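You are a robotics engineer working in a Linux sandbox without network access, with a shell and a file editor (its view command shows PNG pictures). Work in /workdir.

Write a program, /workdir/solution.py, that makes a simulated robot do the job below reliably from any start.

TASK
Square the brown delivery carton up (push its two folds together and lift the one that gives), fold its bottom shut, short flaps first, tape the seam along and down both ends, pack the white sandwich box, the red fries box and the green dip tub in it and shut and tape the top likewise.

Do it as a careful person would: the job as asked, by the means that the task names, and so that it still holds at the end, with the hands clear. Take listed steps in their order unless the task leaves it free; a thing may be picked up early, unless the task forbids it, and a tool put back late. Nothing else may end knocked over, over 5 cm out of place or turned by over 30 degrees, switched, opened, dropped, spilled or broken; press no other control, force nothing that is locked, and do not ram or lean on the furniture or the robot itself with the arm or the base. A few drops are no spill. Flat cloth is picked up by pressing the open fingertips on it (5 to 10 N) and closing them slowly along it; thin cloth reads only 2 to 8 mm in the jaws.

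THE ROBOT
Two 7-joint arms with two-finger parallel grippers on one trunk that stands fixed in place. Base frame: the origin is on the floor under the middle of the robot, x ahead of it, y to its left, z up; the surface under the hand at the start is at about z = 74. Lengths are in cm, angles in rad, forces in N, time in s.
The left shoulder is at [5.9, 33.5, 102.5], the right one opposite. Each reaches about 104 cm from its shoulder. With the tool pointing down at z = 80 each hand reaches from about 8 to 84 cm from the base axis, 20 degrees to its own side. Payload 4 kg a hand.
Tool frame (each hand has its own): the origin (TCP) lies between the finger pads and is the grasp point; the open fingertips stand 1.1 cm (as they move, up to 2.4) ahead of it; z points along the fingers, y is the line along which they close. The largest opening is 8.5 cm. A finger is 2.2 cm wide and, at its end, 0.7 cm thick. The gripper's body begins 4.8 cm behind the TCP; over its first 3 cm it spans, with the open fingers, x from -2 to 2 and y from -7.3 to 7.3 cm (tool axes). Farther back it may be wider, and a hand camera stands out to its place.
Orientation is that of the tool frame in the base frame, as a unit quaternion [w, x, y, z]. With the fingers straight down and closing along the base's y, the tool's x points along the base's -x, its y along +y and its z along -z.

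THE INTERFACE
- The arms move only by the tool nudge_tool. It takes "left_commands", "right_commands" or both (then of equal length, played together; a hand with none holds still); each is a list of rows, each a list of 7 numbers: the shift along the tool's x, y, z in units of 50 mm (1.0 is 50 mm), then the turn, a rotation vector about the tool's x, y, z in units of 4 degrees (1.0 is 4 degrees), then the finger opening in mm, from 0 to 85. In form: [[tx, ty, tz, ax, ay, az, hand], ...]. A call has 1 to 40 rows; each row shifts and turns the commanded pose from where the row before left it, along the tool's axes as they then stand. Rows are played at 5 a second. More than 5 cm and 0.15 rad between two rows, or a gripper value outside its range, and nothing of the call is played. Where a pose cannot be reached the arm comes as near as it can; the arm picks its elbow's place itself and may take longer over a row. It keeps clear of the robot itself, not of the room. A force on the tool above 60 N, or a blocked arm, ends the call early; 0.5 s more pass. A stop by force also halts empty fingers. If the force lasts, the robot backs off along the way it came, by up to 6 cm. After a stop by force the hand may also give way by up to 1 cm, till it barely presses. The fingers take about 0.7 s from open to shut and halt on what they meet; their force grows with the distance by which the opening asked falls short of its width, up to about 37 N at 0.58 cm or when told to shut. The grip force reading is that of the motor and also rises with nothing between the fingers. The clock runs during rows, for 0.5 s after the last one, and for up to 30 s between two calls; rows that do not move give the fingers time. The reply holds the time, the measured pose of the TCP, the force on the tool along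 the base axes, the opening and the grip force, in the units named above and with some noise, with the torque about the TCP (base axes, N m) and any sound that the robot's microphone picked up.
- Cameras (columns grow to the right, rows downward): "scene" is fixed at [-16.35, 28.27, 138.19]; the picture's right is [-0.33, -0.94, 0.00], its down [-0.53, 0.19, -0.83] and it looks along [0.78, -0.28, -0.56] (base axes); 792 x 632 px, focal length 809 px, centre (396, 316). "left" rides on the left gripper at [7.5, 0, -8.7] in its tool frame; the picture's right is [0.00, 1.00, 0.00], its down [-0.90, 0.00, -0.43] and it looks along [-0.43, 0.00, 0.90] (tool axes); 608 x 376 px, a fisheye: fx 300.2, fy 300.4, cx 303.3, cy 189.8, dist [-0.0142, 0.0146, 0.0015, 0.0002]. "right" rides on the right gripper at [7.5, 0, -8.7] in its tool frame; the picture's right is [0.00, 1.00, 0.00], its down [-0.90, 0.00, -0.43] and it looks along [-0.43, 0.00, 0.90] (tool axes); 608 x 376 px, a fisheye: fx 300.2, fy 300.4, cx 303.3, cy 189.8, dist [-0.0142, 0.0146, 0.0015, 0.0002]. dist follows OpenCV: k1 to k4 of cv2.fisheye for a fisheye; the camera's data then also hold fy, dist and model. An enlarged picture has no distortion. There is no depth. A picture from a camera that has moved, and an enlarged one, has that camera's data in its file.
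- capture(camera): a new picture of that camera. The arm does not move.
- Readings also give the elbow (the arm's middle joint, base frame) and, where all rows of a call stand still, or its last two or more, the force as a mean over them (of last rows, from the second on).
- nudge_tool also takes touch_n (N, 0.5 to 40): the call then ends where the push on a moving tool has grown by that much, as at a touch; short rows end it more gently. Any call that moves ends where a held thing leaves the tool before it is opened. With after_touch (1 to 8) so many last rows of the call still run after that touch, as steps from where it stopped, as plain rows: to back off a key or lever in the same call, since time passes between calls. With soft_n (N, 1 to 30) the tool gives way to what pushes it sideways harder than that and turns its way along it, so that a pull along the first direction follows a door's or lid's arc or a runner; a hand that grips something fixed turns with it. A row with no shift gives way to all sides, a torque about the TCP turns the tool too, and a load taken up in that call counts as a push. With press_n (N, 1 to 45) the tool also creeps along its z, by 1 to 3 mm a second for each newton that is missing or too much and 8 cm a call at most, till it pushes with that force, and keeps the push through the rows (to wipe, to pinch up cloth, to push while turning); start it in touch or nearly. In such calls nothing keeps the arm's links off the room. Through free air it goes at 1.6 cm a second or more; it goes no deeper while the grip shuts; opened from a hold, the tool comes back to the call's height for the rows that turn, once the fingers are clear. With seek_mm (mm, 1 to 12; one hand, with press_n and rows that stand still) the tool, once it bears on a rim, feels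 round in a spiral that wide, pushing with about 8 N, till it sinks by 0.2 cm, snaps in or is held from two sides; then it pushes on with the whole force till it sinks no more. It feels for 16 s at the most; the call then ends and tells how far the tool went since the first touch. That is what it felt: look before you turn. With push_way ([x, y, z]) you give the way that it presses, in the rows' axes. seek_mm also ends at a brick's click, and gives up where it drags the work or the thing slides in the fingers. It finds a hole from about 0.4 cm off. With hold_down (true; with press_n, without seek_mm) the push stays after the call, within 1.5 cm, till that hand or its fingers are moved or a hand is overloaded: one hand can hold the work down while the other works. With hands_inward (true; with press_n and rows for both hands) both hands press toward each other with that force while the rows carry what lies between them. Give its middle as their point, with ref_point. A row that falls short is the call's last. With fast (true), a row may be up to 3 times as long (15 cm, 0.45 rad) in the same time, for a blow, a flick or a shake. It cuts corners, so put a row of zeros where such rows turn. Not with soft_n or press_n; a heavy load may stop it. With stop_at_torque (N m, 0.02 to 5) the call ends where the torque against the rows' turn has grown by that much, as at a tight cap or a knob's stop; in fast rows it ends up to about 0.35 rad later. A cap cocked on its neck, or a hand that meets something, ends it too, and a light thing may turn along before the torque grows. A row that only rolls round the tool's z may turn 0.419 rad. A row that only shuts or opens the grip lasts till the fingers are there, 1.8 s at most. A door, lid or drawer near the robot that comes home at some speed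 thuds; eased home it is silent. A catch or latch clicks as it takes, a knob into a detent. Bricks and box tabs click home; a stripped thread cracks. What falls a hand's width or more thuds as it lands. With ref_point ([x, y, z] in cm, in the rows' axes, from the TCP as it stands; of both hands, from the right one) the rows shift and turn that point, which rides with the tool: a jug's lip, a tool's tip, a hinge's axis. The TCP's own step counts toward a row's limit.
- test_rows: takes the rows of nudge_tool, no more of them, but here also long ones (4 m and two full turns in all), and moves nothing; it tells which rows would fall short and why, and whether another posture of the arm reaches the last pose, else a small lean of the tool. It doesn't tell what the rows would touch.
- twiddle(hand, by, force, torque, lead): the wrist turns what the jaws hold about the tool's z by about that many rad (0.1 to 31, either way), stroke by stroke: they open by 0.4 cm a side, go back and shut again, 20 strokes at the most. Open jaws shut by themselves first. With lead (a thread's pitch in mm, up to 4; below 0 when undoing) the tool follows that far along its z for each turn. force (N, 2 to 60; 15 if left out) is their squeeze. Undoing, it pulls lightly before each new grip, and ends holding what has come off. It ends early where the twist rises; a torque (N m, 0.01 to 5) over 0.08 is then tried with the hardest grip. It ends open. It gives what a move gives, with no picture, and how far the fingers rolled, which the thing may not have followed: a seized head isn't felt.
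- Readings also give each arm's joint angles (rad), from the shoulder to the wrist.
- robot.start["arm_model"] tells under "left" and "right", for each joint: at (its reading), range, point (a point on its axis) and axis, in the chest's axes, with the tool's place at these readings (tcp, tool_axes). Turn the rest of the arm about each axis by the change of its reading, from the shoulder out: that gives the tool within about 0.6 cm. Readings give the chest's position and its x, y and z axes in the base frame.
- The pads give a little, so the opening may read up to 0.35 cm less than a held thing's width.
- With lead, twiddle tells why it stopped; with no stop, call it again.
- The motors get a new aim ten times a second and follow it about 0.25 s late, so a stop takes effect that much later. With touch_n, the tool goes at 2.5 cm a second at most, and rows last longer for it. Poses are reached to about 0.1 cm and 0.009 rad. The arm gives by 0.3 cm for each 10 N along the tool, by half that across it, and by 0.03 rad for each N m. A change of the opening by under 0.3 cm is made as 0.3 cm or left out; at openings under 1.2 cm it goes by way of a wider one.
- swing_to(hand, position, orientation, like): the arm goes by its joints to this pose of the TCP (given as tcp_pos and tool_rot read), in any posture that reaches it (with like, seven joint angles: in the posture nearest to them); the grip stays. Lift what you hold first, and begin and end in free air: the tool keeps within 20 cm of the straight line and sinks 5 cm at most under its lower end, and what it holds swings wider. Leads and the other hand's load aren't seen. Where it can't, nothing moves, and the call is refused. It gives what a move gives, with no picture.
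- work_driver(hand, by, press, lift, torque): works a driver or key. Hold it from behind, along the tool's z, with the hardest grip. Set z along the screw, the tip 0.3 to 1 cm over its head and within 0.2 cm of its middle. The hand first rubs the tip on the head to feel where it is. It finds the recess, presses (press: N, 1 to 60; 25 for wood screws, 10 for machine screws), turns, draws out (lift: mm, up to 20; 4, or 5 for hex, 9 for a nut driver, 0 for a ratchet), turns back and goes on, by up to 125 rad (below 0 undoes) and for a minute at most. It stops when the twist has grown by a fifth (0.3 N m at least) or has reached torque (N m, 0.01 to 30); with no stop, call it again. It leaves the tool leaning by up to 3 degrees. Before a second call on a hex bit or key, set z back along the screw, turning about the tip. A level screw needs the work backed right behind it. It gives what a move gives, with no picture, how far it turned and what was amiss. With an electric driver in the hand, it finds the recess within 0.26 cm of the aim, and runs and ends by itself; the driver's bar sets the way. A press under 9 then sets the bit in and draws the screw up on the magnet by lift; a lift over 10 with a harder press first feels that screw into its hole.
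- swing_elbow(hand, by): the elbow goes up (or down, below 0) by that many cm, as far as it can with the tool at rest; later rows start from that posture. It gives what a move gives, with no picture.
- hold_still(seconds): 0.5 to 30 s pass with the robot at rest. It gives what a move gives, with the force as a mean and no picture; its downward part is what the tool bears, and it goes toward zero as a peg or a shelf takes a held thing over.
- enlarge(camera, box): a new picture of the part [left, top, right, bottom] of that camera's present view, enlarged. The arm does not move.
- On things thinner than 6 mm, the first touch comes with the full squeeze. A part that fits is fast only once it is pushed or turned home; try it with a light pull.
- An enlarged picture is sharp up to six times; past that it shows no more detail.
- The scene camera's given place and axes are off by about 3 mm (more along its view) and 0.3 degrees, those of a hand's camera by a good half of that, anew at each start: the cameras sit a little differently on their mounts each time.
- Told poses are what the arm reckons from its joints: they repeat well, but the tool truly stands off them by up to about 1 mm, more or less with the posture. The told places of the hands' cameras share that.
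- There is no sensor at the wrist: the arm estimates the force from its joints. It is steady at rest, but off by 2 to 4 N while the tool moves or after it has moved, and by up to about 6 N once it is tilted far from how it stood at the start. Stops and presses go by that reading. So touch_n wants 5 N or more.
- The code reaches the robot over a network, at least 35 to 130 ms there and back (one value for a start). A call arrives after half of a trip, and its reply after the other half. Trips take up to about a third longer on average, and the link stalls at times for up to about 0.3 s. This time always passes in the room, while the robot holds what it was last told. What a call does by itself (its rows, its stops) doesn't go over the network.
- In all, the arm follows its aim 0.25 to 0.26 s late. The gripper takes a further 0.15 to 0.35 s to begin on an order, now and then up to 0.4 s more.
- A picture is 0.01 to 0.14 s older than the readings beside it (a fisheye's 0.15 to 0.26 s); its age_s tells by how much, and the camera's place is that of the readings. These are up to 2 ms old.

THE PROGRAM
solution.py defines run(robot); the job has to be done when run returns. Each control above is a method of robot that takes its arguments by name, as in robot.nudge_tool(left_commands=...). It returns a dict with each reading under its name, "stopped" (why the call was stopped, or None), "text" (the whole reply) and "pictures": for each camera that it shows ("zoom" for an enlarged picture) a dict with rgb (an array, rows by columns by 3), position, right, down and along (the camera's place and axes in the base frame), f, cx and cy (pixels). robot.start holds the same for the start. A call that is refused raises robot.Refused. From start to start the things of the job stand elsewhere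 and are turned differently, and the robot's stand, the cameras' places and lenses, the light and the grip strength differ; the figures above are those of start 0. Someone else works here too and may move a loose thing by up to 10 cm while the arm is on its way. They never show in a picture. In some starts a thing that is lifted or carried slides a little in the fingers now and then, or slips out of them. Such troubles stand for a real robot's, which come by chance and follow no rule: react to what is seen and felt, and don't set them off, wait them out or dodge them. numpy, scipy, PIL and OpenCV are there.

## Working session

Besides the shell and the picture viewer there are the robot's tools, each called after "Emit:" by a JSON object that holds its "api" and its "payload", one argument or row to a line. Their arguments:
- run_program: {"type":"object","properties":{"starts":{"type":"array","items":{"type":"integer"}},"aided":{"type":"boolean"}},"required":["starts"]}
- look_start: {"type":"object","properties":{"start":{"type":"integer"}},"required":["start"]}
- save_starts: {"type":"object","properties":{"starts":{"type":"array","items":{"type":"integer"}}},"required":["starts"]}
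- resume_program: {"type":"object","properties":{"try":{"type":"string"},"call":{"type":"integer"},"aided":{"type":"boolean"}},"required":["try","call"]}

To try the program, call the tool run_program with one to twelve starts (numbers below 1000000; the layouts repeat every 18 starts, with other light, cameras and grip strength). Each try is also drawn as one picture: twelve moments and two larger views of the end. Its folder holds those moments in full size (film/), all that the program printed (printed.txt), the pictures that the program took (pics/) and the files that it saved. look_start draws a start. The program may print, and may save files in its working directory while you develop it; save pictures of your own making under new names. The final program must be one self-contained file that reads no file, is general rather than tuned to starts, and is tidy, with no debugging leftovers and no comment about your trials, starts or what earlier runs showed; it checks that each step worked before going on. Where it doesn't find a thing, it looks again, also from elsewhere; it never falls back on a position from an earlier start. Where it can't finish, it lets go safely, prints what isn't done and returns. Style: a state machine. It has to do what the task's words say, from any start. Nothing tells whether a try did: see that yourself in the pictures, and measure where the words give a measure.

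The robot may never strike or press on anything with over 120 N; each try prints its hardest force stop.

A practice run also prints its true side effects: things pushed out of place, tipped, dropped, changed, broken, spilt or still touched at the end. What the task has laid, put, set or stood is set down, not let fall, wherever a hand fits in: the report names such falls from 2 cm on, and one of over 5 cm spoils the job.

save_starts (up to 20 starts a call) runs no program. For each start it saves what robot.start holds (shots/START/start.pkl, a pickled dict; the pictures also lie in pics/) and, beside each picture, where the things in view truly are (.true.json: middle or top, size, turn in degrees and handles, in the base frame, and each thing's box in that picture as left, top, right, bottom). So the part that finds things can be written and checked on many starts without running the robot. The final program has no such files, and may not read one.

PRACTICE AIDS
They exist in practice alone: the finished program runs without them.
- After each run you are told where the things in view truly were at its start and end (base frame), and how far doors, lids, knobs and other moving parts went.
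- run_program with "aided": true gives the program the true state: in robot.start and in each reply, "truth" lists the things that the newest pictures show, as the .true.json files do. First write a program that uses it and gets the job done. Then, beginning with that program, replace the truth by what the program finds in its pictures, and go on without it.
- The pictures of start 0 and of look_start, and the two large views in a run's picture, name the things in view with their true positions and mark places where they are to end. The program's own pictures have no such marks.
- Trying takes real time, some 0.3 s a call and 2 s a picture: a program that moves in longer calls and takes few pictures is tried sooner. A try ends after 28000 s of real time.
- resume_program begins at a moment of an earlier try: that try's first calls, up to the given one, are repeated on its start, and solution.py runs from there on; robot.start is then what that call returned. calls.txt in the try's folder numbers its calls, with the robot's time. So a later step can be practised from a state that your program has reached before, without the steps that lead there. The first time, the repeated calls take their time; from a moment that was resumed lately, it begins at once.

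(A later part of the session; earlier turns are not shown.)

Emit:
{"api": "run_program", "payload": {
  "starts": [257,272,273,278,279,280,281,282,283,284,285,286],
  "aided": true
}}

```text
start 257: the program ran to its end; ended at 953 s after 432 calls; force stops 0; side effects: none; picture: runs/043_start257/film.png
truly, at the start (base frame, cm): brown delivery carton middle [60.3, -16.5, 74.2], turned -33.0 degrees; white sandwich box middle [47.6, 7.3, 77.3], turned -112.0 degrees; brown delivery carton inside top [57.9, -20.3, 82.8], turned -33.0 degrees; red fries box middle [38.9, 11.1, 77.2], turned -117.0 degrees; green dip tub middle [30.7, 14.7, 77.1], turned -114.0 degrees; black order board middle [39.4, 10.9, 74.6], turned -114.0 degrees; brown delivery carton left top flap middle [62.3, -7.1, 74.9], turned to 0.0 degrees (shut 90.0, open 0.0); brown delivery carton left bottom flap middle [52.5, -22.2, 74.9], turned to 0.0 degrees (shut 90.0, open 0.0); brown delivery carton front top flap middle [65.4, -8.6, 74.2], turned to 0.0 degrees (shut 90.0, open 0.0); brown delivery carton front bottom flap middle [55.3, -24.4, 74.2], turned to 0.0 degrees (shut 90.0, open 0.0); brown delivery carton left wall middle [57.4, -14.6, 74.9], turned to 2.0 degrees (shut 90.0, open 0.0); brown delivery carton back bottom flap middle [69.5, -33.6, 75.2], turned to 0.0 degrees (shut 90.0, open 0.0); brown delivery carton right bottom flap middle [72.7, -35.2, 74.5], turned to -0.0 degrees (shut 90.0, open 0.0); brown delivery carton back wall middle [74.6, -25.7, 75.2], turned to 178.0 degrees (shut 90.0, open 0.0); carton leaflet middle [93.1, 7.0, 87.3], turned -37.0 degrees; brown delivery carton right wall middle [77.6, -27.6, 74.5], turned to 2.0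 degrees (shut 90.0, open 0.0)
truly, at the end (base frame, cm): brown delivery carton middle [71.2, -16.2, 79.2], turned -66.0 degrees; roller grill leaflet middle [41.3, 78.0, 87.3], turned -45.0 degrees; brown delivery carton back wall middle [55.3, -23.2, 79.2], turned to 90.2 degrees (shut 90.0, open 0.0); brown delivery carton back top flap middle [59.2, -21.5, 84.3], turned to 90.0 degrees (shut 90.0, open 0.0)
truly, parts that move: brown delivery carton left top flap turns from 90 (shut) to 0 (open) degrees: 0 at the start, 0 to 118.2 on the way, 90 at the end; brown delivery carton left bottom flap turns from 90 (shut) to 0 (open) degrees: 0 at the start, 0 to 128.6 on the way, 89.7 at the end; brown delivery carton front top flap turns from 90 (shut) to 0 (open) degrees: 0 at the start, -0.6 to 90.3 on the way, 90.3 at the end; brown delivery carton front bottom flap turns from 90 (shut) to 0 (open) degrees: 0 at the start, 0 to 90.3 on the way, 90 at the end; brown delivery carton left wall turns from 90 (shut) to 0 (open) degrees: 2 at the start, 2 to 135 on the way, 89.8 at the end; brown delivery carton back bottom flap turns from 90 (shut) to 0 (open) degrees: 0 at the start, 0 to 90.3 on the way, 90 at the end; brown delivery carton right bottom flap turns from 90 (shut) to 0 (open) degrees: -0 at the start, -0 to 129.5 on the way, 89.7 at the end; brown delivery carton back wall turns from 90 (shut) to 0 (open) degrees: 178 at the start, 45 to 178 on the way, 90.2 at the end
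tape: the tape gun slipped out of the fingers
The carton is packed and taped.

start 272: the program ran to its end; ended at 506 s after 227 calls; force stops 2, the hardest at 64 N; side effects: none; picture: runs/043_start272/film.png
truly, at the start (base frame, cm): brown delivery carton middle [62.6, -1.9, 74.2], turned -48.0 degrees; white sandwich box middle [60.5, 31.4, 77.3], turned -74.0 degrees; brown delivery carton inside top [59.3, -4.9, 82.8], turned -48.0 degrees; red fries box middle [51.3, 29.0, 77.2], turned -79.0 degrees; green dip tub middle [42.6, 26.7, 77.1], turned -76.0 degrees; black order board middle [51.8, 29.1, 74.6], turned -76.0 degrees; brown delivery carton left bottom flap middle [53.5, -5.2, 74.9], turned to 0.0 degrees (shut 90.0, open 0.0); brown delivery carton front bottom flap middle [55.6, -8.1, 74.2], turned to 0.0 degrees (shut 90.0, open 0.0); brown delivery carton left wall middle [60.3, 0.7, 74.9], turned to 2.0 degrees (shut 90.0, open 0.0); brown delivery carton left top flap middle [67.0, 6.7, 74.9], turned to 0.0 degrees (shut 90.0, open 0.0); brown delivery carton back bottom flap middle [66.8, -20.8, 75.2], turned to 0.0 degrees (shut 90.0, open 0.0); brown delivery carton front top flap middle [69.6, 4.3, 74.2], turned to 0.0 degrees (shut 90.0, open 0.0); brown delivery carton back wall middle [73.9, -14.6, 75.2], turned to 178.0 degrees (shut 90.0, open 0.0)
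truly, at the end (base frame, cm): brown delivery carton middle [80.5, -6.6, 91.5], turned -52.0 degrees; white sandwich box middle [60.5, 31.4, 77.3], turned -74.0 degrees; red fries box middle [51.3, 29.0, 77.2], turned -79.0 degrees; green dip tub middle [42.6, 26.7, 77.1], turned -76.0 degrees; brown delivery carton front top flap middle [73.3, -12.2, 90.1], turned to 19.4 degrees (shut 90.0, open 0.0); brown delivery carton right top flap middle [80.9, -21.7, 82.9], turned to 1.0 degrees (shut 90.0, open 0.0); brown delivery carton right wall middle [88.0, -16.2, 82.8], turned to 89.7 degrees (shut 90.0, open 0.0); brown delivery carton left top flap middle [65.9, -2.6, 82.8], turned to 0.1 degrees (shut 90.0, open 0.0); brown delivery carton right bottom flap middle [89.1, -9.9, 82.9], turned to 89.7 degrees (shut 90.0, open 0.0); brown delivery carton back top flap middle [73.1, -12.4, 74.3], turned to 1.2 degrees (shut 90.0, open 0.0); brown delivery carton left wall middle [73.0, 3.0, 82.8], turned to 89.7 degrees (shut 90.0, open 0.0); brown delivery carton back bottom flap middle [84.5, -3.5, 78.5], turned to 89.9 degrees (shut 90.0, open 0.0); brown delivery carton left bottom flap middle [79.4, 2.5, 82.9], turned to 89.7 degrees (shut 90.0, open 0.0); brown delivery carton back wall middle [80.5, -6.6, 74.2], turned to 90.3 degrees (shut 90.0, open 0.0); black order board middle [51.8, 29.1, 74.6], turned -76.0 degrees
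truly, parts that move: brown delivery carton left bottom flap turns from 90 (shut) to 0 (open) degrees: 0 at the start, 0 to 132.7 on the way, 89.7 at the end; brown delivery carton front bottom flap turns from 90 (shut) to 0 (open) degrees: 0 at the start, -1.4 to 90.3 on the way, 90 at the end; brown delivery carton left wall turns from 90 (shut) to 0 (open) degrees: 2 at the start, 2 to 135 on the way, 89.7 at the end; brown delivery carton left top flap turns from 90 (shut) to 0 (open) degrees: 0 at the start, 0 to 0.2 on the way, 0.1 at the end; brown delivery carton back bottom flap turns from 90 (shut) to 0 (open) degrees: 0 at the start, -1.5 to 90.3 on the way, 89.9 at the end; brown delivery carton front top flap turns from 90 (shut) to 0 (open) degrees: 0 at the start, -1 to 35.5 on the way, 19.4 at the end; brown delivery carton back wall turns from 90 (shut) to 0 (open) degrees: 178 at the start, 45 to 178 on the way, 90.3 at the end; brown delivery carton back top flap turns from 90 (shut) to 0 (open) degrees: 0 at the start, -0.2 to 5.7 on the way, 1.2 at the end
turn: an arm was stopped: stopped in row 20 (right hand): the force on the tool passed its limit at 64 N (the readings are from after the stop); the commanded pose is now the measured one
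turn: an arm was stopped: stopped in row 20 (right hand): the force on the tool passed its limit at 61 N (the readings are from after the stop); the commanded pose is now the measured one
turn: an arm was stopped: stopped in row 20 (right hand): the arm was blocked (hand on something outside); the commanded pose is now the measured one
turn: a hand has met something on its way
turn: an arm was stopped: stopped in row 20 (right hand): the arm was blocked; the commanded pose is now the measured one
Not done: packing it, taping its top

start 273: the program ran to its end; ended at 1020 s after 454 calls; force stops 0; side effects: none; picture: runs/043_start273/film.png
truly, at the start (base frame, cm): brown delivery carton middle [60.7, 1.3, 74.2], turned -44.0 degrees; white sandwich box middle [46.4, 18.7, 77.3], turned -130.0 degrees; brown delivery carton inside top [57.6, -1.9, 82.8], turned -44.0 degrees; red fries box middle [39.4, 25.1, 77.2], turned -135.0 degrees; green dip tub middle [32.7, 31.1, 77.1], turned -132.0 degrees; brown delivery carton left bottom flap middle [51.9, -2.7, 74.9], turned to 0.0 degrees (shut 90.0, open 0.0); brown delivery carton front bottom flap middle [54.2, -5.4, 74.2], turned to 0.0 degrees (shut 90.0, open 0.0); black order board middle [39.7, 24.7, 74.6], turned -132.0 degrees; brown delivery carton left wall middle [58.2, 3.8, 74.9], turned to 2.0 degrees (shut 90.0, open 0.0); brown delivery carton back bottom flap middle [66.3, -17.3, 75.2], turned to 0.0 degrees (shut 90.0, open 0.0); brown delivery carton back wall middle [72.9, -10.6, 75.2], turned to 178.0 degrees (shut 90.0, open 0.0); brown delivery carton left top flap middle [64.5, 10.2, 74.9], turned to 0.0 degrees (shut 90.0, open 0.0); brown delivery carton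 front top flap middle [67.3, 8.0, 74.2], turned to 0.0 degrees (shut 90.0, open 0.0); brown delivery carton back top flap middle [79.4, -3.9, 75.2], turned to 0.0 degrees (shut 90.0, open 0.0)
truly, at the end (base frame, cm): brown delivery carton middle [73.2, -10.7, 79.2], turned -63.0 degrees; black order board middle [39.7, 24.7, 74.6], turned -132.0 degrees
truly, parts that move: brown delivery carton left bottom flap turns from 90 (shut) to 0 (open) degrees: 0 at the start, 0 to 130.2 on the way, 89.7 at the end; brown delivery carton front bottom flap turns from 90 (shut) to 0 (open) degrees: 0 at the start, -0.2 to 90.3 on the way, 90 at the end; brown delivery carton left wall turns from 90 (shut) to 0 (open) degrees: 2 at the start, 2 to 135 on the way, 89.8 at the end; brown delivery carton back bottom flap turns from 90 (shut) to 0 (open) degrees: 0 at the start, 0 to 90.3 on the way, 90 at the end; brown delivery carton back wall turns from 90 (shut) to 0 (open) degrees: 178 at the start, 45 to 178 on the way, 90.2 at the end; brown delivery carton left top flap turns from 90 (shut) to 0 (open) degrees: 0 at the start, 0 to 117.3 on the way, 90 at the end; brown delivery carton front top flap turns from 90 (shut) to 0 (open) degrees: 0 at the start, -0.8 to 90.3 on the way, 90.3 at the end; brown delivery carton back top flap turns from 90 (shut) to 0 (open) degrees: 0 at the start, -0.3 to 90.3 on the way, 90 at the end
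The carton is packed and taped.

start 278: the program ran to its end; ended at 1017 s after 467 calls; force stops 0; side effects: none; picture: runs/043_start278/film.png
truly, at the start (base frame, cm): brown delivery carton middle [60.6, -10.1, 74.2], turned -53.0 degrees; white sandwich box middle [52.6, 12.3, 77.3], turned -135.0 degrees; brown delivery carton inside top [57.0, -12.8, 82.8], turned -53.0 degrees; red fries box middle [46.1, 19.2, 77.2], turned -140.0 degrees; green dip tub middle [40.0, 25.8, 77.1], turned -137.0 degrees; black order board middle [46.5, 18.9, 74.6], turned -137.0 degrees; brown delivery carton left bottom flap middle [51.2, -12.7, 74.9], turned to 0.0 degrees (shut 90.0, open 0.0); brown delivery carton front bottom flap middle [53.0, -15.7, 74.2], turned to 0.0 degrees (shut 90.0, open 0.0); brown delivery carton back bottom flap middle [63.1, -29.4, 75.2], turned to 0.0 degrees (shut 90.0, open 0.0); brown delivery carton left wall middle [58.5, -7.3, 74.9], turned to 2.0 degrees (shut 90.0, open 0.0); brown delivery carton left top flap middle [65.7, -1.9, 74.9], turned to 0.0 degrees (shut 90.0, open 0.0); brown delivery carton right bottom flap middle [65.6, -31.9, 74.5], turned to -0.0 degrees (shut 90.0, open 0.0); brown delivery carton back wall middle [70.7, -23.8, 75.2], turned to 178.0 degrees (shut 90.0, open 0.0); brown delivery carton front top flap middle [68.1, -4.5, 74.2], turned to 0.0 degrees (shut 90.0, open 0.0); brown delivery carton right wall middle [72.8, -26.6, 74.5], turned to 2.0 degrees (shut 90.0, open 0.0); brown delivery carton back top flap middle [78.2, -18.2, 75.2], turned to 0.0 degrees (shut 90.0, open 0.0)
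truly, at the end (base frame, cm): brown delivery carton middle [70.9, -15.9, 79.2], turned -67.0 degrees; roller grill leaflet middle [41.3, 78.0, 87.3], turned -45.0 degrees; brown delivery carton back wall middle [55.0, -22.8, 79.2], turned to 90.3 degrees (shut 90.0, open 0.0); brown delivery carton back top flap middle [59.0, -21.1, 84.3], turned to 90.0 degrees (shut 90.0, open 0.0)
truly, parts that move: brown delivery carton left bottom flap turns from 90 (shut) to 0 (open) degrees: 0 at the start, 0 to 126.6 on the way, 89.7 at the end; brown delivery carton front bottom flap turns from 90 (shut) to 0 (open) degrees: 0 at the start, 0 to 90.3 on the way, 90 at the end; brown delivery carton back bottom flap turns from 90 (shut) to 0 (open) degrees: 0 at the start, 0 to 90.3 on the way, 90 at the end; brown delivery carton left wall turns from 90 (shut) to 0 (open) degrees: 2 at the start, 2 to 135 on the way, 89.7 at the end; brown delivery carton left top flap turns from 90 (shut) to 0 (open) degrees: 0 at the start, 0 to 117.1 on the way, 90 at the end; brown delivery carton right bottom flap turns from 90 (shut) to 0 (open) degrees: -0 at the start, -0 to 129.4 on the way, 89.7 at the end; brown delivery carton back wall turns from 90 (shut) to 0 (open) degrees: 178 at the start, 45 to 178 on the way, 90.3 at the end; brown delivery carton front top flap turns from 90 (shut) to 0 (open) degrees: 0 at the start, -0.2 to 90.3 on the way, 90.3 at the end
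put_in: the sandwich box slipped out of the fingers
put_in: the fries box slipped out of the fingers
put_in: the fries box slipped out of the fingers
The carton is packed and taped.

start 279: the program ran to its end; ended at 977 s after 444 calls; force stops 0; side effects: none; picture: runs/043_start279/film.png
truly, at the start (base frame, cm): brown delivery carton middle [67.9, -21.5, 74.2], turned -101.0 degrees; white sandwich box middle [75.4, 18.4, 77.3], turned 15.0 degrees; brown delivery carton inside top [63.5, -20.7, 82.8], turned -101.0 degrees; red fries box middle [77.5, 9.2, 77.2], turned 10.0 degrees; green dip tub middle [79.6, 0.4, 77.1], turned 13.0 degrees; brown delivery carton back bottom flap middle [55.5, -36.4, 75.2], turned to 0.0 degrees (shut 90.0, open 0.0); brown delivery carton front bottom flap middle [58.7, -19.7, 74.2], turned to 0.0 degrees (shut 90.0, open 0.0); brown delivery carton left bottom flap middle [59.8, -16.4, 74.9], turned to 0.0 degrees (shut 90.0, open 0.0); brown delivery carton back wall middle [64.7, -38.2, 75.2], turned to 178.0 degrees (shut 90.0, open 0.0); brown delivery carton left wall middle [68.6, -18.1, 74.9], turned to 2.0 degrees (shut 90.0, open 0.0); black order board middle [77.4, 9.7, 74.6], turned 13.0 degrees; brown delivery carton back top flap middle [73.9, -40.0, 75.2], turned to 0.0 degrees (shut 90.0, open 0.0); brown delivery carton front top flap middle [77.1, -23.3, 74.2], turned to 0.0 degrees (shut 90.0, open 0.0); brown delivery carton left top flap middle [77.4, -19.8, 74.9], turned to 0.0 degrees (shut 90.0, open 0.0)
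truly, at the end (base frame, cm): brown delivery carton middle [70.1, -20.2, 79.2], turned -69.0 degrees; brown delivery carton back wall middle [54.0, -26.6, 79.2], turned to 90.1 degrees (shut 90.0, open 0.0); brown delivery carton back top flap middle [58.0, -25.0, 84.3], turned to 90.1 degrees (shut 90.0, open 0.0); brown delivery carton right top flap middle [64.9, -30.7, 83.9], turned to 90.0 degrees (shut 90.0, open 0.0)
truly, parts that move: brown delivery carton back bottom flap turns from 90 (shut) to 0 (open) degrees: 0 at the start, 0 to 90.3 on the way, 90 at the end; brown delivery carton front bottom flap turns from 90 (shut) to 0 (open) degrees: 0 at the start, 0 to 90.3 on the way, 90 at the end; brown delivery carton left bottom flap turns from 90 (shut) to 0 (open) degrees: 0 at the start, 0 to 129.5 on the way, 89.7 at the end; brown delivery carton back wall turns from 90 (shut) to 0 (open) degrees: 178 at the start, 45 to 178 on the way, 90.1 at the end; brown delivery carton left wall turns from 90 (shut) to 0 (open) degrees: 2 at the start, 2 to 135 on the way, 89.9 at the end; brown delivery carton back top flap turns from 90 (shut) to 0 (open) degrees: 0 at the start, -0.1 to 90.3 on the way, 90.1 at the end; brown delivery carton front top flap turns from 90 (shut) to 0 (open) degrees: 0 at the start, 0 to 90.3 on the way, 90.3 at the end; brown delivery carton left top flap turns from 90 (shut) to 0 (open) degrees: 0 at the start, 0 to 117.6 on the way, 90 at the end
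The carton is packed and taped.

start 280: the program ran to its end; ended at 904 s after 418 calls; force stops 0; side effects: none; picture: runs/043_start280/film.png
truly, at the start (base frame, cm): brown delivery carton middle [61.5, -12.9, 74.2], turned -55.0 degrees; white sandwich box middle [58.1, 19.7, 77.3], turned -103.0 degrees; brown delivery carton inside top [57.8, -15.5, 82.8], turned -55.0 degrees; red fries box middle [48.9, 22.1, 77.2], turned -108.0 degrees; green dip tub middle [40.2, 24.4, 77.1], turned -105.0 degrees; brown delivery carton back bottom flap middle [63.5, -32.2, 75.2], turned to 0.0 degrees (shut 90.0, open 0.0); brown delivery carton front bottom flap middle [53.8, -18.3, 74.2], turned to 0.0 degrees (shut 90.0, open 0.0); brown delivery carton left bottom flap middle [52.1, -15.2, 74.9], turned to 0.0 degrees (shut 90.0, open 0.0); brown delivery carton right bottom flap middle [65.8, -34.9, 74.5], turned to -0.0 degrees (shut 90.0, open 0.0); brown delivery carton back wall middle [71.2, -26.9, 75.2], turned to 178.0 degrees (shut 90.0, open 0.0); black order board middle [49.4, 22.0, 74.6], turned -105.0 degrees; brown delivery carton left wall middle [59.5, -10.0, 74.9], turned to 2.0 degrees (shut 90.0, open 0.0); brown delivery carton right wall middle [73.2, -29.8, 74.5], turned to 2.0 degrees (shut 90.0, open 0.0); brown delivery carton back top flap middle [78.9, -21.5, 75.2], turned to 0.0 degrees (shut 90.0, open 0.0); brown delivery carton front top flap middle [69.2, -7.6, 74.2], turned to 0.0 degrees (shut 90.0, open 0.0); brown delivery carton left top flap middle [66.8, -4.9, 74.9], turned to 0.0 degrees (shut 90.0, open 0.0)
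truly, at the end (base frame, cm): brown delivery carton middle [71.6, -15.0, 79.2], turned -64.0 degrees; roller grill leaflet middle [41.3, 78.0, 87.3], turned -45.0 degrees; brown delivery carton back wall middle [56.0, -22.7, 79.2], turned to 90.1 degrees (shut 90.0, open 0.0); black order board middle [49.4, 22.0, 74.6], turned -105.0 degrees
truly, parts that move: brown delivery carton back bottom flap turns from 90 (shut) to 0 (open) degrees: 0 at the start, -0.1 to 90.3 on the way, 90 at the end; brown delivery carton front bottom flap turns from 90 (shut) to 0 (open) degrees: 0 at the start, 0 to 90.3 on the way, 90 at the end; brown delivery carton left bottom flap turns from 90 (shut) to 0 (open) degrees: 0 at the start, 0 to 128.6 on the way, 89.7 at the end; brown delivery carton right bottom flap turns from 90 (shut) to 0 (open) degrees: -0 at the start, -0 to 127.1 on the way, 89.7 at the end; brown delivery carton back wall turns from 90 (shut) to 0 (open) degrees: 178 at the start, 45 to 178 on the way, 90.1 at the end; brown delivery carton left wall turns from 90 (shut) to 0 (open) degrees: 2 at the start, 2 to 135 on the way, 89.9 at the end; brown delivery carton right wall turns from 90 (shut) to 0 (open) degrees: 2 at the start, 2 to 135 on the way, 89.9 at the end; brown delivery carton back top flap turns from 90 (shut) to 0 (open) degrees: 0 at the start, -0.2 to 90.3 on the way, 90 at the end
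The carton is packed and taped.

start 281: the program ran to its end; ended at 919 s after 419 calls; force stops 0; side effects: none; picture: runs/043_start281/film.png
truly, at the start (base frame, cm): brown delivery carton middle [64.5, -12.7, 74.2], turned -57.0 degrees; white sandwich box middle [45.7, 17.7, 77.3], turned 111.0 degrees; brown delivery carton inside top [60.7, -15.2, 82.8], turned -57.0 degrees; red fries box middle [54.7, 20.8, 77.2], turned 106.0 degrees; green dip tub middle [63.2, 23.7, 77.1], turned 109.0 degrees; brown delivery carton left bottom flap middle [55.0, -14.7, 74.9], turned to 0.0 degrees (shut 90.0, open 0.0); brown delivery carton front bottom flap middle [56.6, -17.9, 74.2], turned to 0.0 degrees (shut 90.0, open 0.0); brown delivery carton back bottom flap middle [66.0, -32.1, 75.2], turned to 0.0 degrees (shut 90.0, open 0.0); brown delivery carton left wall middle [62.5, -9.8, 74.9], turned to 2.0 degrees (shut 90.0, open 0.0); brown delivery carton right bottom flap middle [68.2, -34.8, 74.5], turned to -0.0 degrees (shut 90.0, open 0.0); brown delivery carton back wall middle [73.8, -26.9, 75.2], turned to 178.0 degrees (shut 90.0, open 0.0); black order board middle [54.2, 20.6, 74.6], turned 109.0 degrees; brown delivery carton left top flap middle [70.0, -4.9, 74.9], turned to 0.0 degrees (shut 90.0, open 0.0); brown delivery carton right wall middle [75.7, -29.9, 74.5], turned to 2.0 degrees (shut 90.0, open 0.0); brown delivery carton front top flap middle [72.3, -7.6, 74.2], turned to 0.0 degrees (shut 90.0, open 0.0); brown delivery carton back top flap middle [81.6, -21.8, 75.2], turned to 0.0 degrees (shut 90.0, open 0.0)
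truly, at the end (base frame, cm): brown delivery carton middle [74.4, -10.5, 79.2], turned -63.0 degrees; roller grill leaflet middle [44.8, 81.6, 87.3], turned -45.0 degrees
truly, parts that move: brown delivery carton left bottom flap turns from 90 (shut) to 0 (open) degrees: 0 at the start, 0 to 131.9 on the way, 89.7 at the end; brown delivery carton front bottom flap turns from 90 (shut) to 0 (open) degrees: 0 at the start, 0 to 90.3 on the way, 90 at the end; brown delivery carton back bottom flap turns from 90 (shut) to 0 (open) degrees: 0 at the start, 0 to 90.3 on the way, 90 at the end; brown delivery carton left wall turns from 90 (shut) to 0 (open) degrees: 2 at the start, 2 to 135 on the way, 89.7 at the end; brown delivery carton right bottom flap turns from 90 (shut) to 0 (open) degrees: -0 at the start, -0 to 126 on the way, 89.7 at the end; brown delivery carton back wall turns from 90 (shut) to 0 (open) degrees: 178 at the start, 45 to 178 on the way, 90.3 at the end; brown delivery carton left top flap turns from 90 (shut) to 0 (open) degrees: 0 at the start, 0 to 116.9 on the way, 90 at the end; brown delivery carton right wall turns from 90 (shut) to 0 (open) degrees: 2 at the start, 2 to 93.2 on the way, 89.7 at the end
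The carton is packed and taped.

start 282: the program ran to its end; ended at 973 s after 438 calls; force stops 0; side effects: none; picture: runs/043_start282/film.png
truly, at the start (base frame, cm): brown delivery carton middle [58.5, -17.5, 74.2], turned -90.0 degrees; white sandwich box middle [61.9, 16.9, 77.3], turned 70.0 degrees; brown delivery carton inside top [54.0, -17.5, 82.8], turned -90.0 degrees; red fries box middle [70.8, 13.4, 77.2], turned 65.0 degrees; green dip tub middle [79.1, 10.1, 77.1], turned 68.0 degrees; brown delivery carton front bottom flap middle [49.1, -17.5, 74.2], turned to 0.0 degrees (shut 90.0, open 0.0); brown delivery carton back bottom flap middle [49.1, -34.5, 75.2], turned to 0.0 degrees (shut 90.0, open 0.0); brown delivery carton left bottom flap middle [49.5, -14.0, 74.9], turned to 0.0 degrees (shut 90.0, open 0.0); brown delivery carton back wall middle [58.5, -34.5, 75.2], turned to 178.0 degrees (shut 90.0, open 0.0); brown delivery carton left wall middle [58.5, -14.0, 74.9], turned to 2.0 degrees (shut 90.0, open 0.0); brown delivery carton right bottom flap middle [49.5, -38.0, 74.5], turned to -0.0 degrees (shut 90.0, open 0.0); brown delivery carton right wall middle [58.5, -38.0, 74.5], turned to 2.0 degrees (shut 90.0, open 0.0); brown delivery carton front top flap middle [67.9, -17.5, 74.2], turned to 0.0 degrees (shut 90.0, open 0.0); brown delivery carton left top flap middle [67.5, -14.0, 74.9], turned to 0.0 degrees (shut 90.0, open 0.0); brown delivery carton back top flap middle [67.9, -34.5, 75.2], turned to 0.0 degrees (shut 90.0, open 0.0); brown delivery carton right top flap middle [67.5, -38.0, 74.5], turned to -0.0 degrees (shut 90.0, open 0.0)
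truly, at the end (base frame, cm): brown delivery carton middle [65.7, -21.9, 79.2], turned -65.0 degrees; brown delivery carton back top flap middle [53.8, -27.3, 84.3], turned to 90.0 degrees (shut 90.0, open 0.0); brown delivery carton back wall middle [49.9, -29.1, 79.2], turned to 90.1 degrees (shut 90.0, open 0.0); brown delivery carton right top flap middle [61.1, -32.6, 83.9], turned to 90.0 degrees (shut 90.0, open 0.0); brown delivery carton right wall middle [62.9, -36.6, 79.2], turned to 89.9 degrees (shut 90.0, open 0.0); brown delivery carton left top flap middle [54.6, -18.3, 83.9], turned to 90.0 degrees (shut 90.0, open 0.0); red tape gun middle [62.6, -59.1, 76.9], turned -1.0 degrees; brown delivery carton front top flap middle [61.8, -23.7, 84.3], turned to 90.3 degrees (shut 90.0, open 0.0)
truly, parts that move: brown delivery carton front bottom flap turns from 90 (shut) to 0 (open) degrees: 0 at the start, 0 to 90.3 on the way, 90 at the end; brown delivery carton back bottom flap turns from 90 (shut) to 0 (open) degrees: 0 at the start, -0.1 to 90.3 on the way, 90 at the end; brown delivery carton left bottom flap turns from 90 (shut) to 0 (open) degrees: 0 at the start, 0 to 126.4 on the way, 89.7 at the end; brown delivery carton back wall turns from 90 (shut) to 0 (open) degrees: 178 at the start, 45 to 178 on the way, 90.1 at the end; brown delivery carton left wall turns from 90 (shut) to 0 (open) degrees: 2 at the start, 2 to 135 on the way, 89.9 at the end; brown delivery carton right bottom flap turns from 90 (shut) to 0 (open) degrees: -0 at the start, -0 to 129 on the way, 89.7 at the end; brown delivery carton right wall turns from 90 (shut) to 0 (open) degrees: 2 at the start, 2 to 135 on the way, 89.9 at the end; brown delivery carton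 front top flap turns from 90 (shut) to 0 (open) degrees: 0 at the start, -0.3 to 90.3 on the way, 90.3 at the end
The carton is packed and taped.

start 283: the program ran to its end; ended at 958 s after 429 calls; force stops 0; side effects: none; picture: runs/043_start283/film.png
truly, at the start (base frame, cm): brown delivery carton middle [60.8, -13.4, 74.2], turned -45.0 degrees; white sandwich box middle [51.3, 15.2, 77.3], turned -43.0 degrees; brown delivery carton inside top [57.7, -16.6, 82.8], turned -45.0 degrees; red fries box middle [44.5, 8.5, 77.2], turned -48.0 degrees; green dip tub middle [38.2, 2.1, 77.1], turned -45.0 degrees; black order board middle [44.9, 8.8, 74.6], turned -45.0 degrees; brown delivery carton left bottom flap middle [52.0, -17.3, 74.9], turned to 0.0 degrees (shut 90.0, open 0.0); brown delivery carton left top flap middle [64.7, -4.6, 74.9], turned to 0.0 degrees (shut 90.0, open 0.0); brown delivery carton front bottom flap middle [54.2, -20.1, 74.2], turned to 0.0 degrees (shut 90.0, open 0.0); brown delivery carton left wall middle [58.3, -11.0, 74.9], turned to 2.0 degrees (shut 90.0, open 0.0); brown delivery carton front top flap middle [67.4, -6.8, 74.2], turned to 0.0 degrees (shut 90.0, open 0.0); brown delivery carton back bottom flap middle [66.2, -32.1, 75.2], turned to 0.0 degrees (shut 90.0, open 0.0)
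truly, at the end (base frame, cm): brown delivery carton middle [71.9, -15.5, 79.2], turned -67.0 degrees; brown delivery carton back wall middle [55.9, -22.3, 79.2], turned to 90.1 degrees (shut 90.0, open 0.0)
truly, parts that move: brown delivery carton left bottom flap turns from 90 (shut) to 0 (open) degrees: 0 at the start, 0 to 129.1 on the way, 89.7 at the end; brown delivery carton left top flap turns from 90 (shut) to 0 (open) degrees: 0 at the start, 0 to 117.4 on the way, 90 at the end; brown delivery carton front bottom flap turns from 90 (shut) to 0 (open) degrees: 0 at the start, 0 to 90.3 on the way, 90 at the end; brown delivery carton left wall turns from 90 (shut) to 0 (open) degrees: 2 at the start, 2 to 135 on the way, 89.9 at the end; brown delivery carton front top flap turns from 90 (shut) to 0 (open) degrees: 0 at the start, -0.3 to 90.3 on the way, 90.3 at the end; brown delivery carton back bottom flap turns from 90 (shut) to 0 (open) degrees: 0 at the start, 0 to 90.3 on the way, 90 at the end; brown delivery carton back wall turns from 90 (shut) to 0 (open) degrees: 178 at the start, 45 to 178 on the way, 90.1 at the end; brown delivery carton back top flap turns from 90 (shut) to 0 (open) degrees: 0 at the start, -0.2 to 90.3 on the way, 90.1 at the end
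put_in: the fries box slipped out of the fingers
The carton is packed and taped.

start 284: the program ran to its end; ended at 619 s after 270 calls; force stops 5, the hardest at 79 N; side effects: none; picture: runs/043_start284/film.png
truly, at the start (base frame, cm): brown delivery carton middle [63.5, -22.5, 74.2], turned -90.0 degrees; white sandwich box middle [79.0, 22.5, 77.3], turned 2.0 degrees; brown delivery carton inside top [59.0, -22.5, 82.8], turned -90.0 degrees; red fries box middle [79.0, 13.0, 77.2], turned -3.0 degrees; green dip tub middle [79.0, 4.0, 77.1], turned 0.0 degrees; brown delivery carton back bottom flap middle [54.1, -39.5, 75.2], turned to 0.0 degrees (shut 90.0, open 0.0); brown delivery carton right bottom flap middle [54.5, -43.0, 74.5], turned to -0.0 degrees (shut 90.0, open 0.0); brown delivery carton back wall middle [63.5, -39.5, 75.2], turned to 178.0 degrees (shut 90.0, open 0.0); brown delivery carton front bottom flap middle [54.1, -22.5, 74.2], turned to 0.0 degrees (shut 90.0, open 0.0); brown delivery carton right wall middle [63.5, -43.0, 74.5], turned to 2.0 degrees (shut 90.0, open 0.0); brown delivery carton left bottom flap middle [54.5, -19.0, 74.9], turned to 0.0 degrees (shut 90.0, open 0.0); brown delivery carton left wall middle [63.5, -19.0, 74.9], turned to 2.0 degrees (shut 90.0, open 0.0); brown delivery carton back top flap middle [72.9, -39.5, 75.2], turned to 0.0 degrees (shut 90.0, open 0.0); brown delivery carton right top flap middle [72.5, -43.0, 74.5], turned to -0.0 degrees (shut 90.0, open 0.0); brown delivery carton front top flap middle [72.9, -22.5, 74.2], turned to 0.0 degrees (shut 90.0, open 0.0); brown delivery carton left top flap middle [72.5, -19.0, 74.9], turned to 0.0 degrees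 (shut 90.0, open 0.0)
truly, at the end (base frame, cm): brown delivery carton middle [54.5, -20.8, 87.6], turned -71.0 degrees; white sandwich box middle [79.0, 22.5, 77.3], turned 2.0 degrees; brown delivery carton inside top [62.6, -17.9, 92.1], turned -71.0 degrees; red fries box middle [79.0, 13.0, 77.2], turned -3.0 degrees; green dip tub middle [79.0, 4.0, 77.1], turned 0.0 degrees; brown delivery carton right bottom flap middle [65.3, -25.3, 92.3], turned to 90.0 degrees (shut 90.0, open 0.0); brown delivery carton back bottom flap middle [66.8, -16.5, 92.7], turned to 90.3 degrees (shut 90.0, open 0.0); brown delivery carton front bottom flap middle [58.5, -19.3, 92.7], turned to 90.1 degrees (shut 90.0, open 0.0); brown delivery carton right wall middle [66.7, -29.4, 87.6], turned to 89.8 degrees (shut 90.0, open 0.0); brown delivery carton back wall middle [70.9, -15.1, 87.6], turned to 90.2 degrees (shut 90.0, open 0.0); brown delivery carton right top flap middle [66.7, -29.4, 78.7], turned to -0.0 degrees (shut 90.0, open 0.0); brown delivery carton left wall middle [58.7, -6.4, 87.6], turned to 89.8 degrees (shut 90.0, open 0.0); brown delivery carton back top flap middle [70.9, -15.0, 78.3], turned to -0.5 degrees (shut 90.0, open 0.0); brown delivery carton front top flap middle [54.6, -20.7, 78.3], turned to 1.4 degrees (shut 90.0, open 0.0); brown delivery carton left top flap middle [58.7, -6.4, 78.7], turned to 0.7 degrees (shut 90.0, open 0.0); carton leaflet middle [100.5, -31.0, 87.3], turned -90.0 degrees
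truly, parts that move: brown delivery carton back bottom flap turns from 90 (shut) to 0 (open) degrees: 0 at the start, 0 to 90.5 on the way, 90.3 at the end; brown delivery carton right bottom flap turns from 90 (shut) to 0 (open) degrees: -0 at the start, -0 to 125 on the way, 90 at the end; brown delivery carton back wall turns from 90 (shut) to 0 (open) degrees: 178 at the start, 45 to 178 on the way, 90.2 at the end; brown delivery carton front bottom flap turns from 90 (shut) to 0 (open) degrees: 0 at the start, 0 to 90.3 on the way, 90.1 at the end; brown delivery carton right wall turns from 90 (shut) to 0 (open) degrees: 2 at the start, 2 to 135 on the way, 89.8 at the end; brown delivery carton left bottom flap turns from 90 (shut) to 0 (open) degrees: 0 at the start, 0 to 131.5 on the way, 89.9 at the end; brown delivery carton left wall turns from 90 (shut) to 0 (open) degrees: 2 at the start, 2 to 135 on the way, 89.8 at the end; brown delivery carton back top flap turns from 90 (shut) to 0 (open) degrees: 0 at the start, -0.7 to 7.4 on the way, -0.5 at the end
tape: the tape gun slipped out of the fingers
tape: the tape gun slipped out of the fingers
turn: the right arm does not get there
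turn: an arm was stopped: stopped in row 19 (right hand): the force on the tool passed its limit at 65 N (the readings are from after the stop); the commanded pose is now the measured one
turn: the right arm does not get there
turn: an arm was stopped: stopped in row 19 (right hand): the force on the tool passed its limit at 68 N (the readings are from after the stop); the commanded pose is now the measured one
turn: the right arm does not get there
Not done: packing it, taping its top

start 285: the program ran to its end; ended at 1211 s after 534 calls; force stops 0; side effects: none; picture: runs/043_start285/film.png
truly, at the start (base frame, cm): brown delivery carton middle [68.5, -17.5, 74.2], turned -90.0 degrees; white sandwich box middle [83.1, 7.1, 77.3], turned -122.0 degrees; brown delivery carton inside top [64.0, -17.5, 82.8], turned -90.0 degrees; red fries box middle [75.3, 12.5, 77.2], turned -127.0 degrees; green dip tub middle [67.9, 17.6, 77.1], turned -124.0 degrees; brown delivery carton front bottom flap middle [59.1, -17.5, 74.2], turned to 0.0 degrees (shut 90.0, open 0.0); brown delivery carton left bottom flap middle [59.5, -14.0, 74.9], turned to 0.0 degrees (shut 90.0, open 0.0); brown delivery carton back bottom flap middle [59.1, -34.5, 75.2], turned to 0.0 degrees (shut 90.0, open 0.0); black order board middle [75.7, 12.2, 74.6], turned -124.0 degrees; brown delivery carton left wall middle [68.5, -14.0, 74.9], turned to 2.0 degrees (shut 90.0, open 0.0); brown delivery carton right bottom flap middle [59.5, -38.0, 74.5], turned to -0.0 degrees (shut 90.0, open 0.0); brown delivery carton back wall middle [68.5, -34.5, 75.2], turned to 178.0 degrees (shut 90.0, open 0.0); brown delivery carton right wall middle [68.5, -38.0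, 74.5], turned to 2.0 degrees (shut 90.0, open 0.0); brown delivery carton left top flap middle [77.5, -14.0, 74.9], turned to 0.0 degrees (shut 90.0, open 0.0); brown delivery carton front top flap middle [77.9, -17.5, 74.2], turned to 0.0 degrees (shut 90.0, open 0.0); brown delivery carton back top flap middle [77.9, -34.5, 75.2], turned to 0.0 degrees (shut 90.0, open 0.0)
truly, at the end (base frame, cm): brown delivery carton middle [73.5, -18.1, 79.2], turned -63.0 degrees; brown delivery carton back wall middle [58.1, -26.1, 79.2], turned to 90.2 degrees (shut 90.0, open 0.0); brown delivery carton back top flap middle [61.9, -24.1, 84.3], turned to 90.0 degrees (shut 90.0, open 0.0)
truly, parts that move: brown delivery carton front bottom flap turns from 90 (shut) to 0 (open) degrees: 0 at the start, 0 to 90.3 on the way, 90 at the end; brown delivery carton left bottom flap turns from 90 (shut) to 0 (open) degrees: 0 at the start, 0 to 127.6 on the way, 89.7 at the end; brown delivery carton back bottom flap turns from 90 (shut) to 0 (open) degrees: 0 at the start, -0.1 to 90.3 on the way, 90 at the end; brown delivery carton left wall turns from 90 (shut) to 0 (open) degrees: 2 at the start, 2 to 135 on the way, 89.8 at the end; brown delivery carton right bottom flap turns from 90 (shut) to 0 (open) degrees: -0 at the start, -0 to 128.7 on the way, 89.7 at the end; brown delivery carton back wall turns from 90 (shut) to 0 (open) degrees: 178 at the start, 45 to 178 on the way, 90.2 at the end; brown delivery carton right wall turns from 90 (shut) to 0 (open) degrees: 2 at the start, 2 to 135 on the way, 89.8 at the end; brown delivery carton left top flap turns from 90 (shut) to 0 (open) degrees: 0 at the start, 0 to 117.8 on the way, 90 at the end
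return_gun: the tape gun slipped out of the fingers
put_in: the fries box slipped out of the fingers
put_in: the dip tub slipped out of the fingers
The carton is packed and taped.

start 286: the program ran to its end; ended at 966 s after 445 calls; force stops 0; side effects: none; picture: runs/043_start286/film.png
truly, at the start (base frame, cm): brown delivery carton middle [60.8, -13.4, 74.2], turned -45.0 degrees; white sandwich box middle [44.3, 0.5, 77.3], turned -137.0 degrees; brown delivery carton inside top [57.7, -16.6, 82.8], turned -45.0 degrees; red fries box middle [38.1, 7.7, 77.2], turned -142.0 degrees; green dip tub middle [32.2, 14.4, 77.1], turned -139.0 degrees; black order board middle [38.4, 7.3, 74.6], turned -139.0 degrees; brown delivery carton left bottom flap middle [52.0, -17.3, 74.9], turned to 0.0 degrees (shut 90.0, open 0.0); brown delivery carton front bottom flap middle [54.2, -20.1, 74.2], turned to 0.0 degrees (shut 90.0, open 0.0); brown delivery carton back bottom flap middle [66.2, -32.1, 75.2], turned to 0.0 degrees (shut 90.0, open 0.0); brown delivery carton left wall middle [58.3, -11.0, 74.9], turned to 2.0 degrees (shut 90.0, open 0.0); brown delivery carton right bottom flap middle [68.9, -34.3, 74.5], turned to -0.0 degrees (shut 90.0, open 0.0); brown delivery carton back wall middle [72.8, -25.5, 75.2], turned to 178.0 degrees (shut 90.0, open 0.0); brown delivery carton left top flap middle [64.7, -4.6, 74.9], turned to 0.0 degrees (shut 90.0, open 0.0); brown delivery carton right wall middle [75.3, -28.0, 74.5], turned to 2.0 degrees (shut 90.0, open 0.0); brown delivery carton front top flap middle [67.4, -6.8, 74.2], turned to 0.0 degrees (shut 90.0, open 0.0)
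truly, at the end (base frame, cm): brown delivery carton middle [71.7, -16.7, 79.2], turned -65.0 degrees; roller grill leaflet middle [41.3, 78.0, 87.3], turned -45.0 degrees; brown delivery carton back wall middle [56.0, -23.9, 79.2], turned to 90.1 degrees (shut 90.0, open 0.0); brown delivery carton back top flap middle [59.9, -22.1, 84.3], turned to 90.0 degrees (shut 90.0, open 0.0)
truly, parts that move: brown delivery carton left bottom flap turns from 90 (shut) to 0 (open) degrees: 0 at the start, 0 to 130.7 on the way, 89.7 at the end; brown delivery carton front bottom flap turns from 90 (shut) to 0 (open) degrees: 0 at the start, -0.1 to 90.3 on the way, 90 at the end; brown delivery carton back bottom flap turns from 90 (shut) to 0 (open) degrees: 0 at the start, 0 to 90.3 on the way, 90 at the end; brown delivery carton left wall turns from 90 (shut) to 0 (open) degrees: 2 at the start, 2 to 135 on the way, 89.9 at the end; brown delivery carton right bottom flap turns from 90 (shut) to 0 (open) degrees: -0 at the start, -0 to 127.5 on the way, 89.7 at the end; brown delivery carton back wall turns from 90 (shut) to 0 (open) degrees: 178 at the start, 45 to 178 on the way, 90.1 at the end; brown delivery carton left top flap turns from 90 (shut) to 0 (open) degrees: 0 at the start, 0 to 118.5 on the way, 90 at the end; brown delivery carton right wall turns from 90 (shut) to 0 (open) degrees: 2 at the start, 2 to 135 on the way, 89.9 at the end
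The carton is packed and taped.
```

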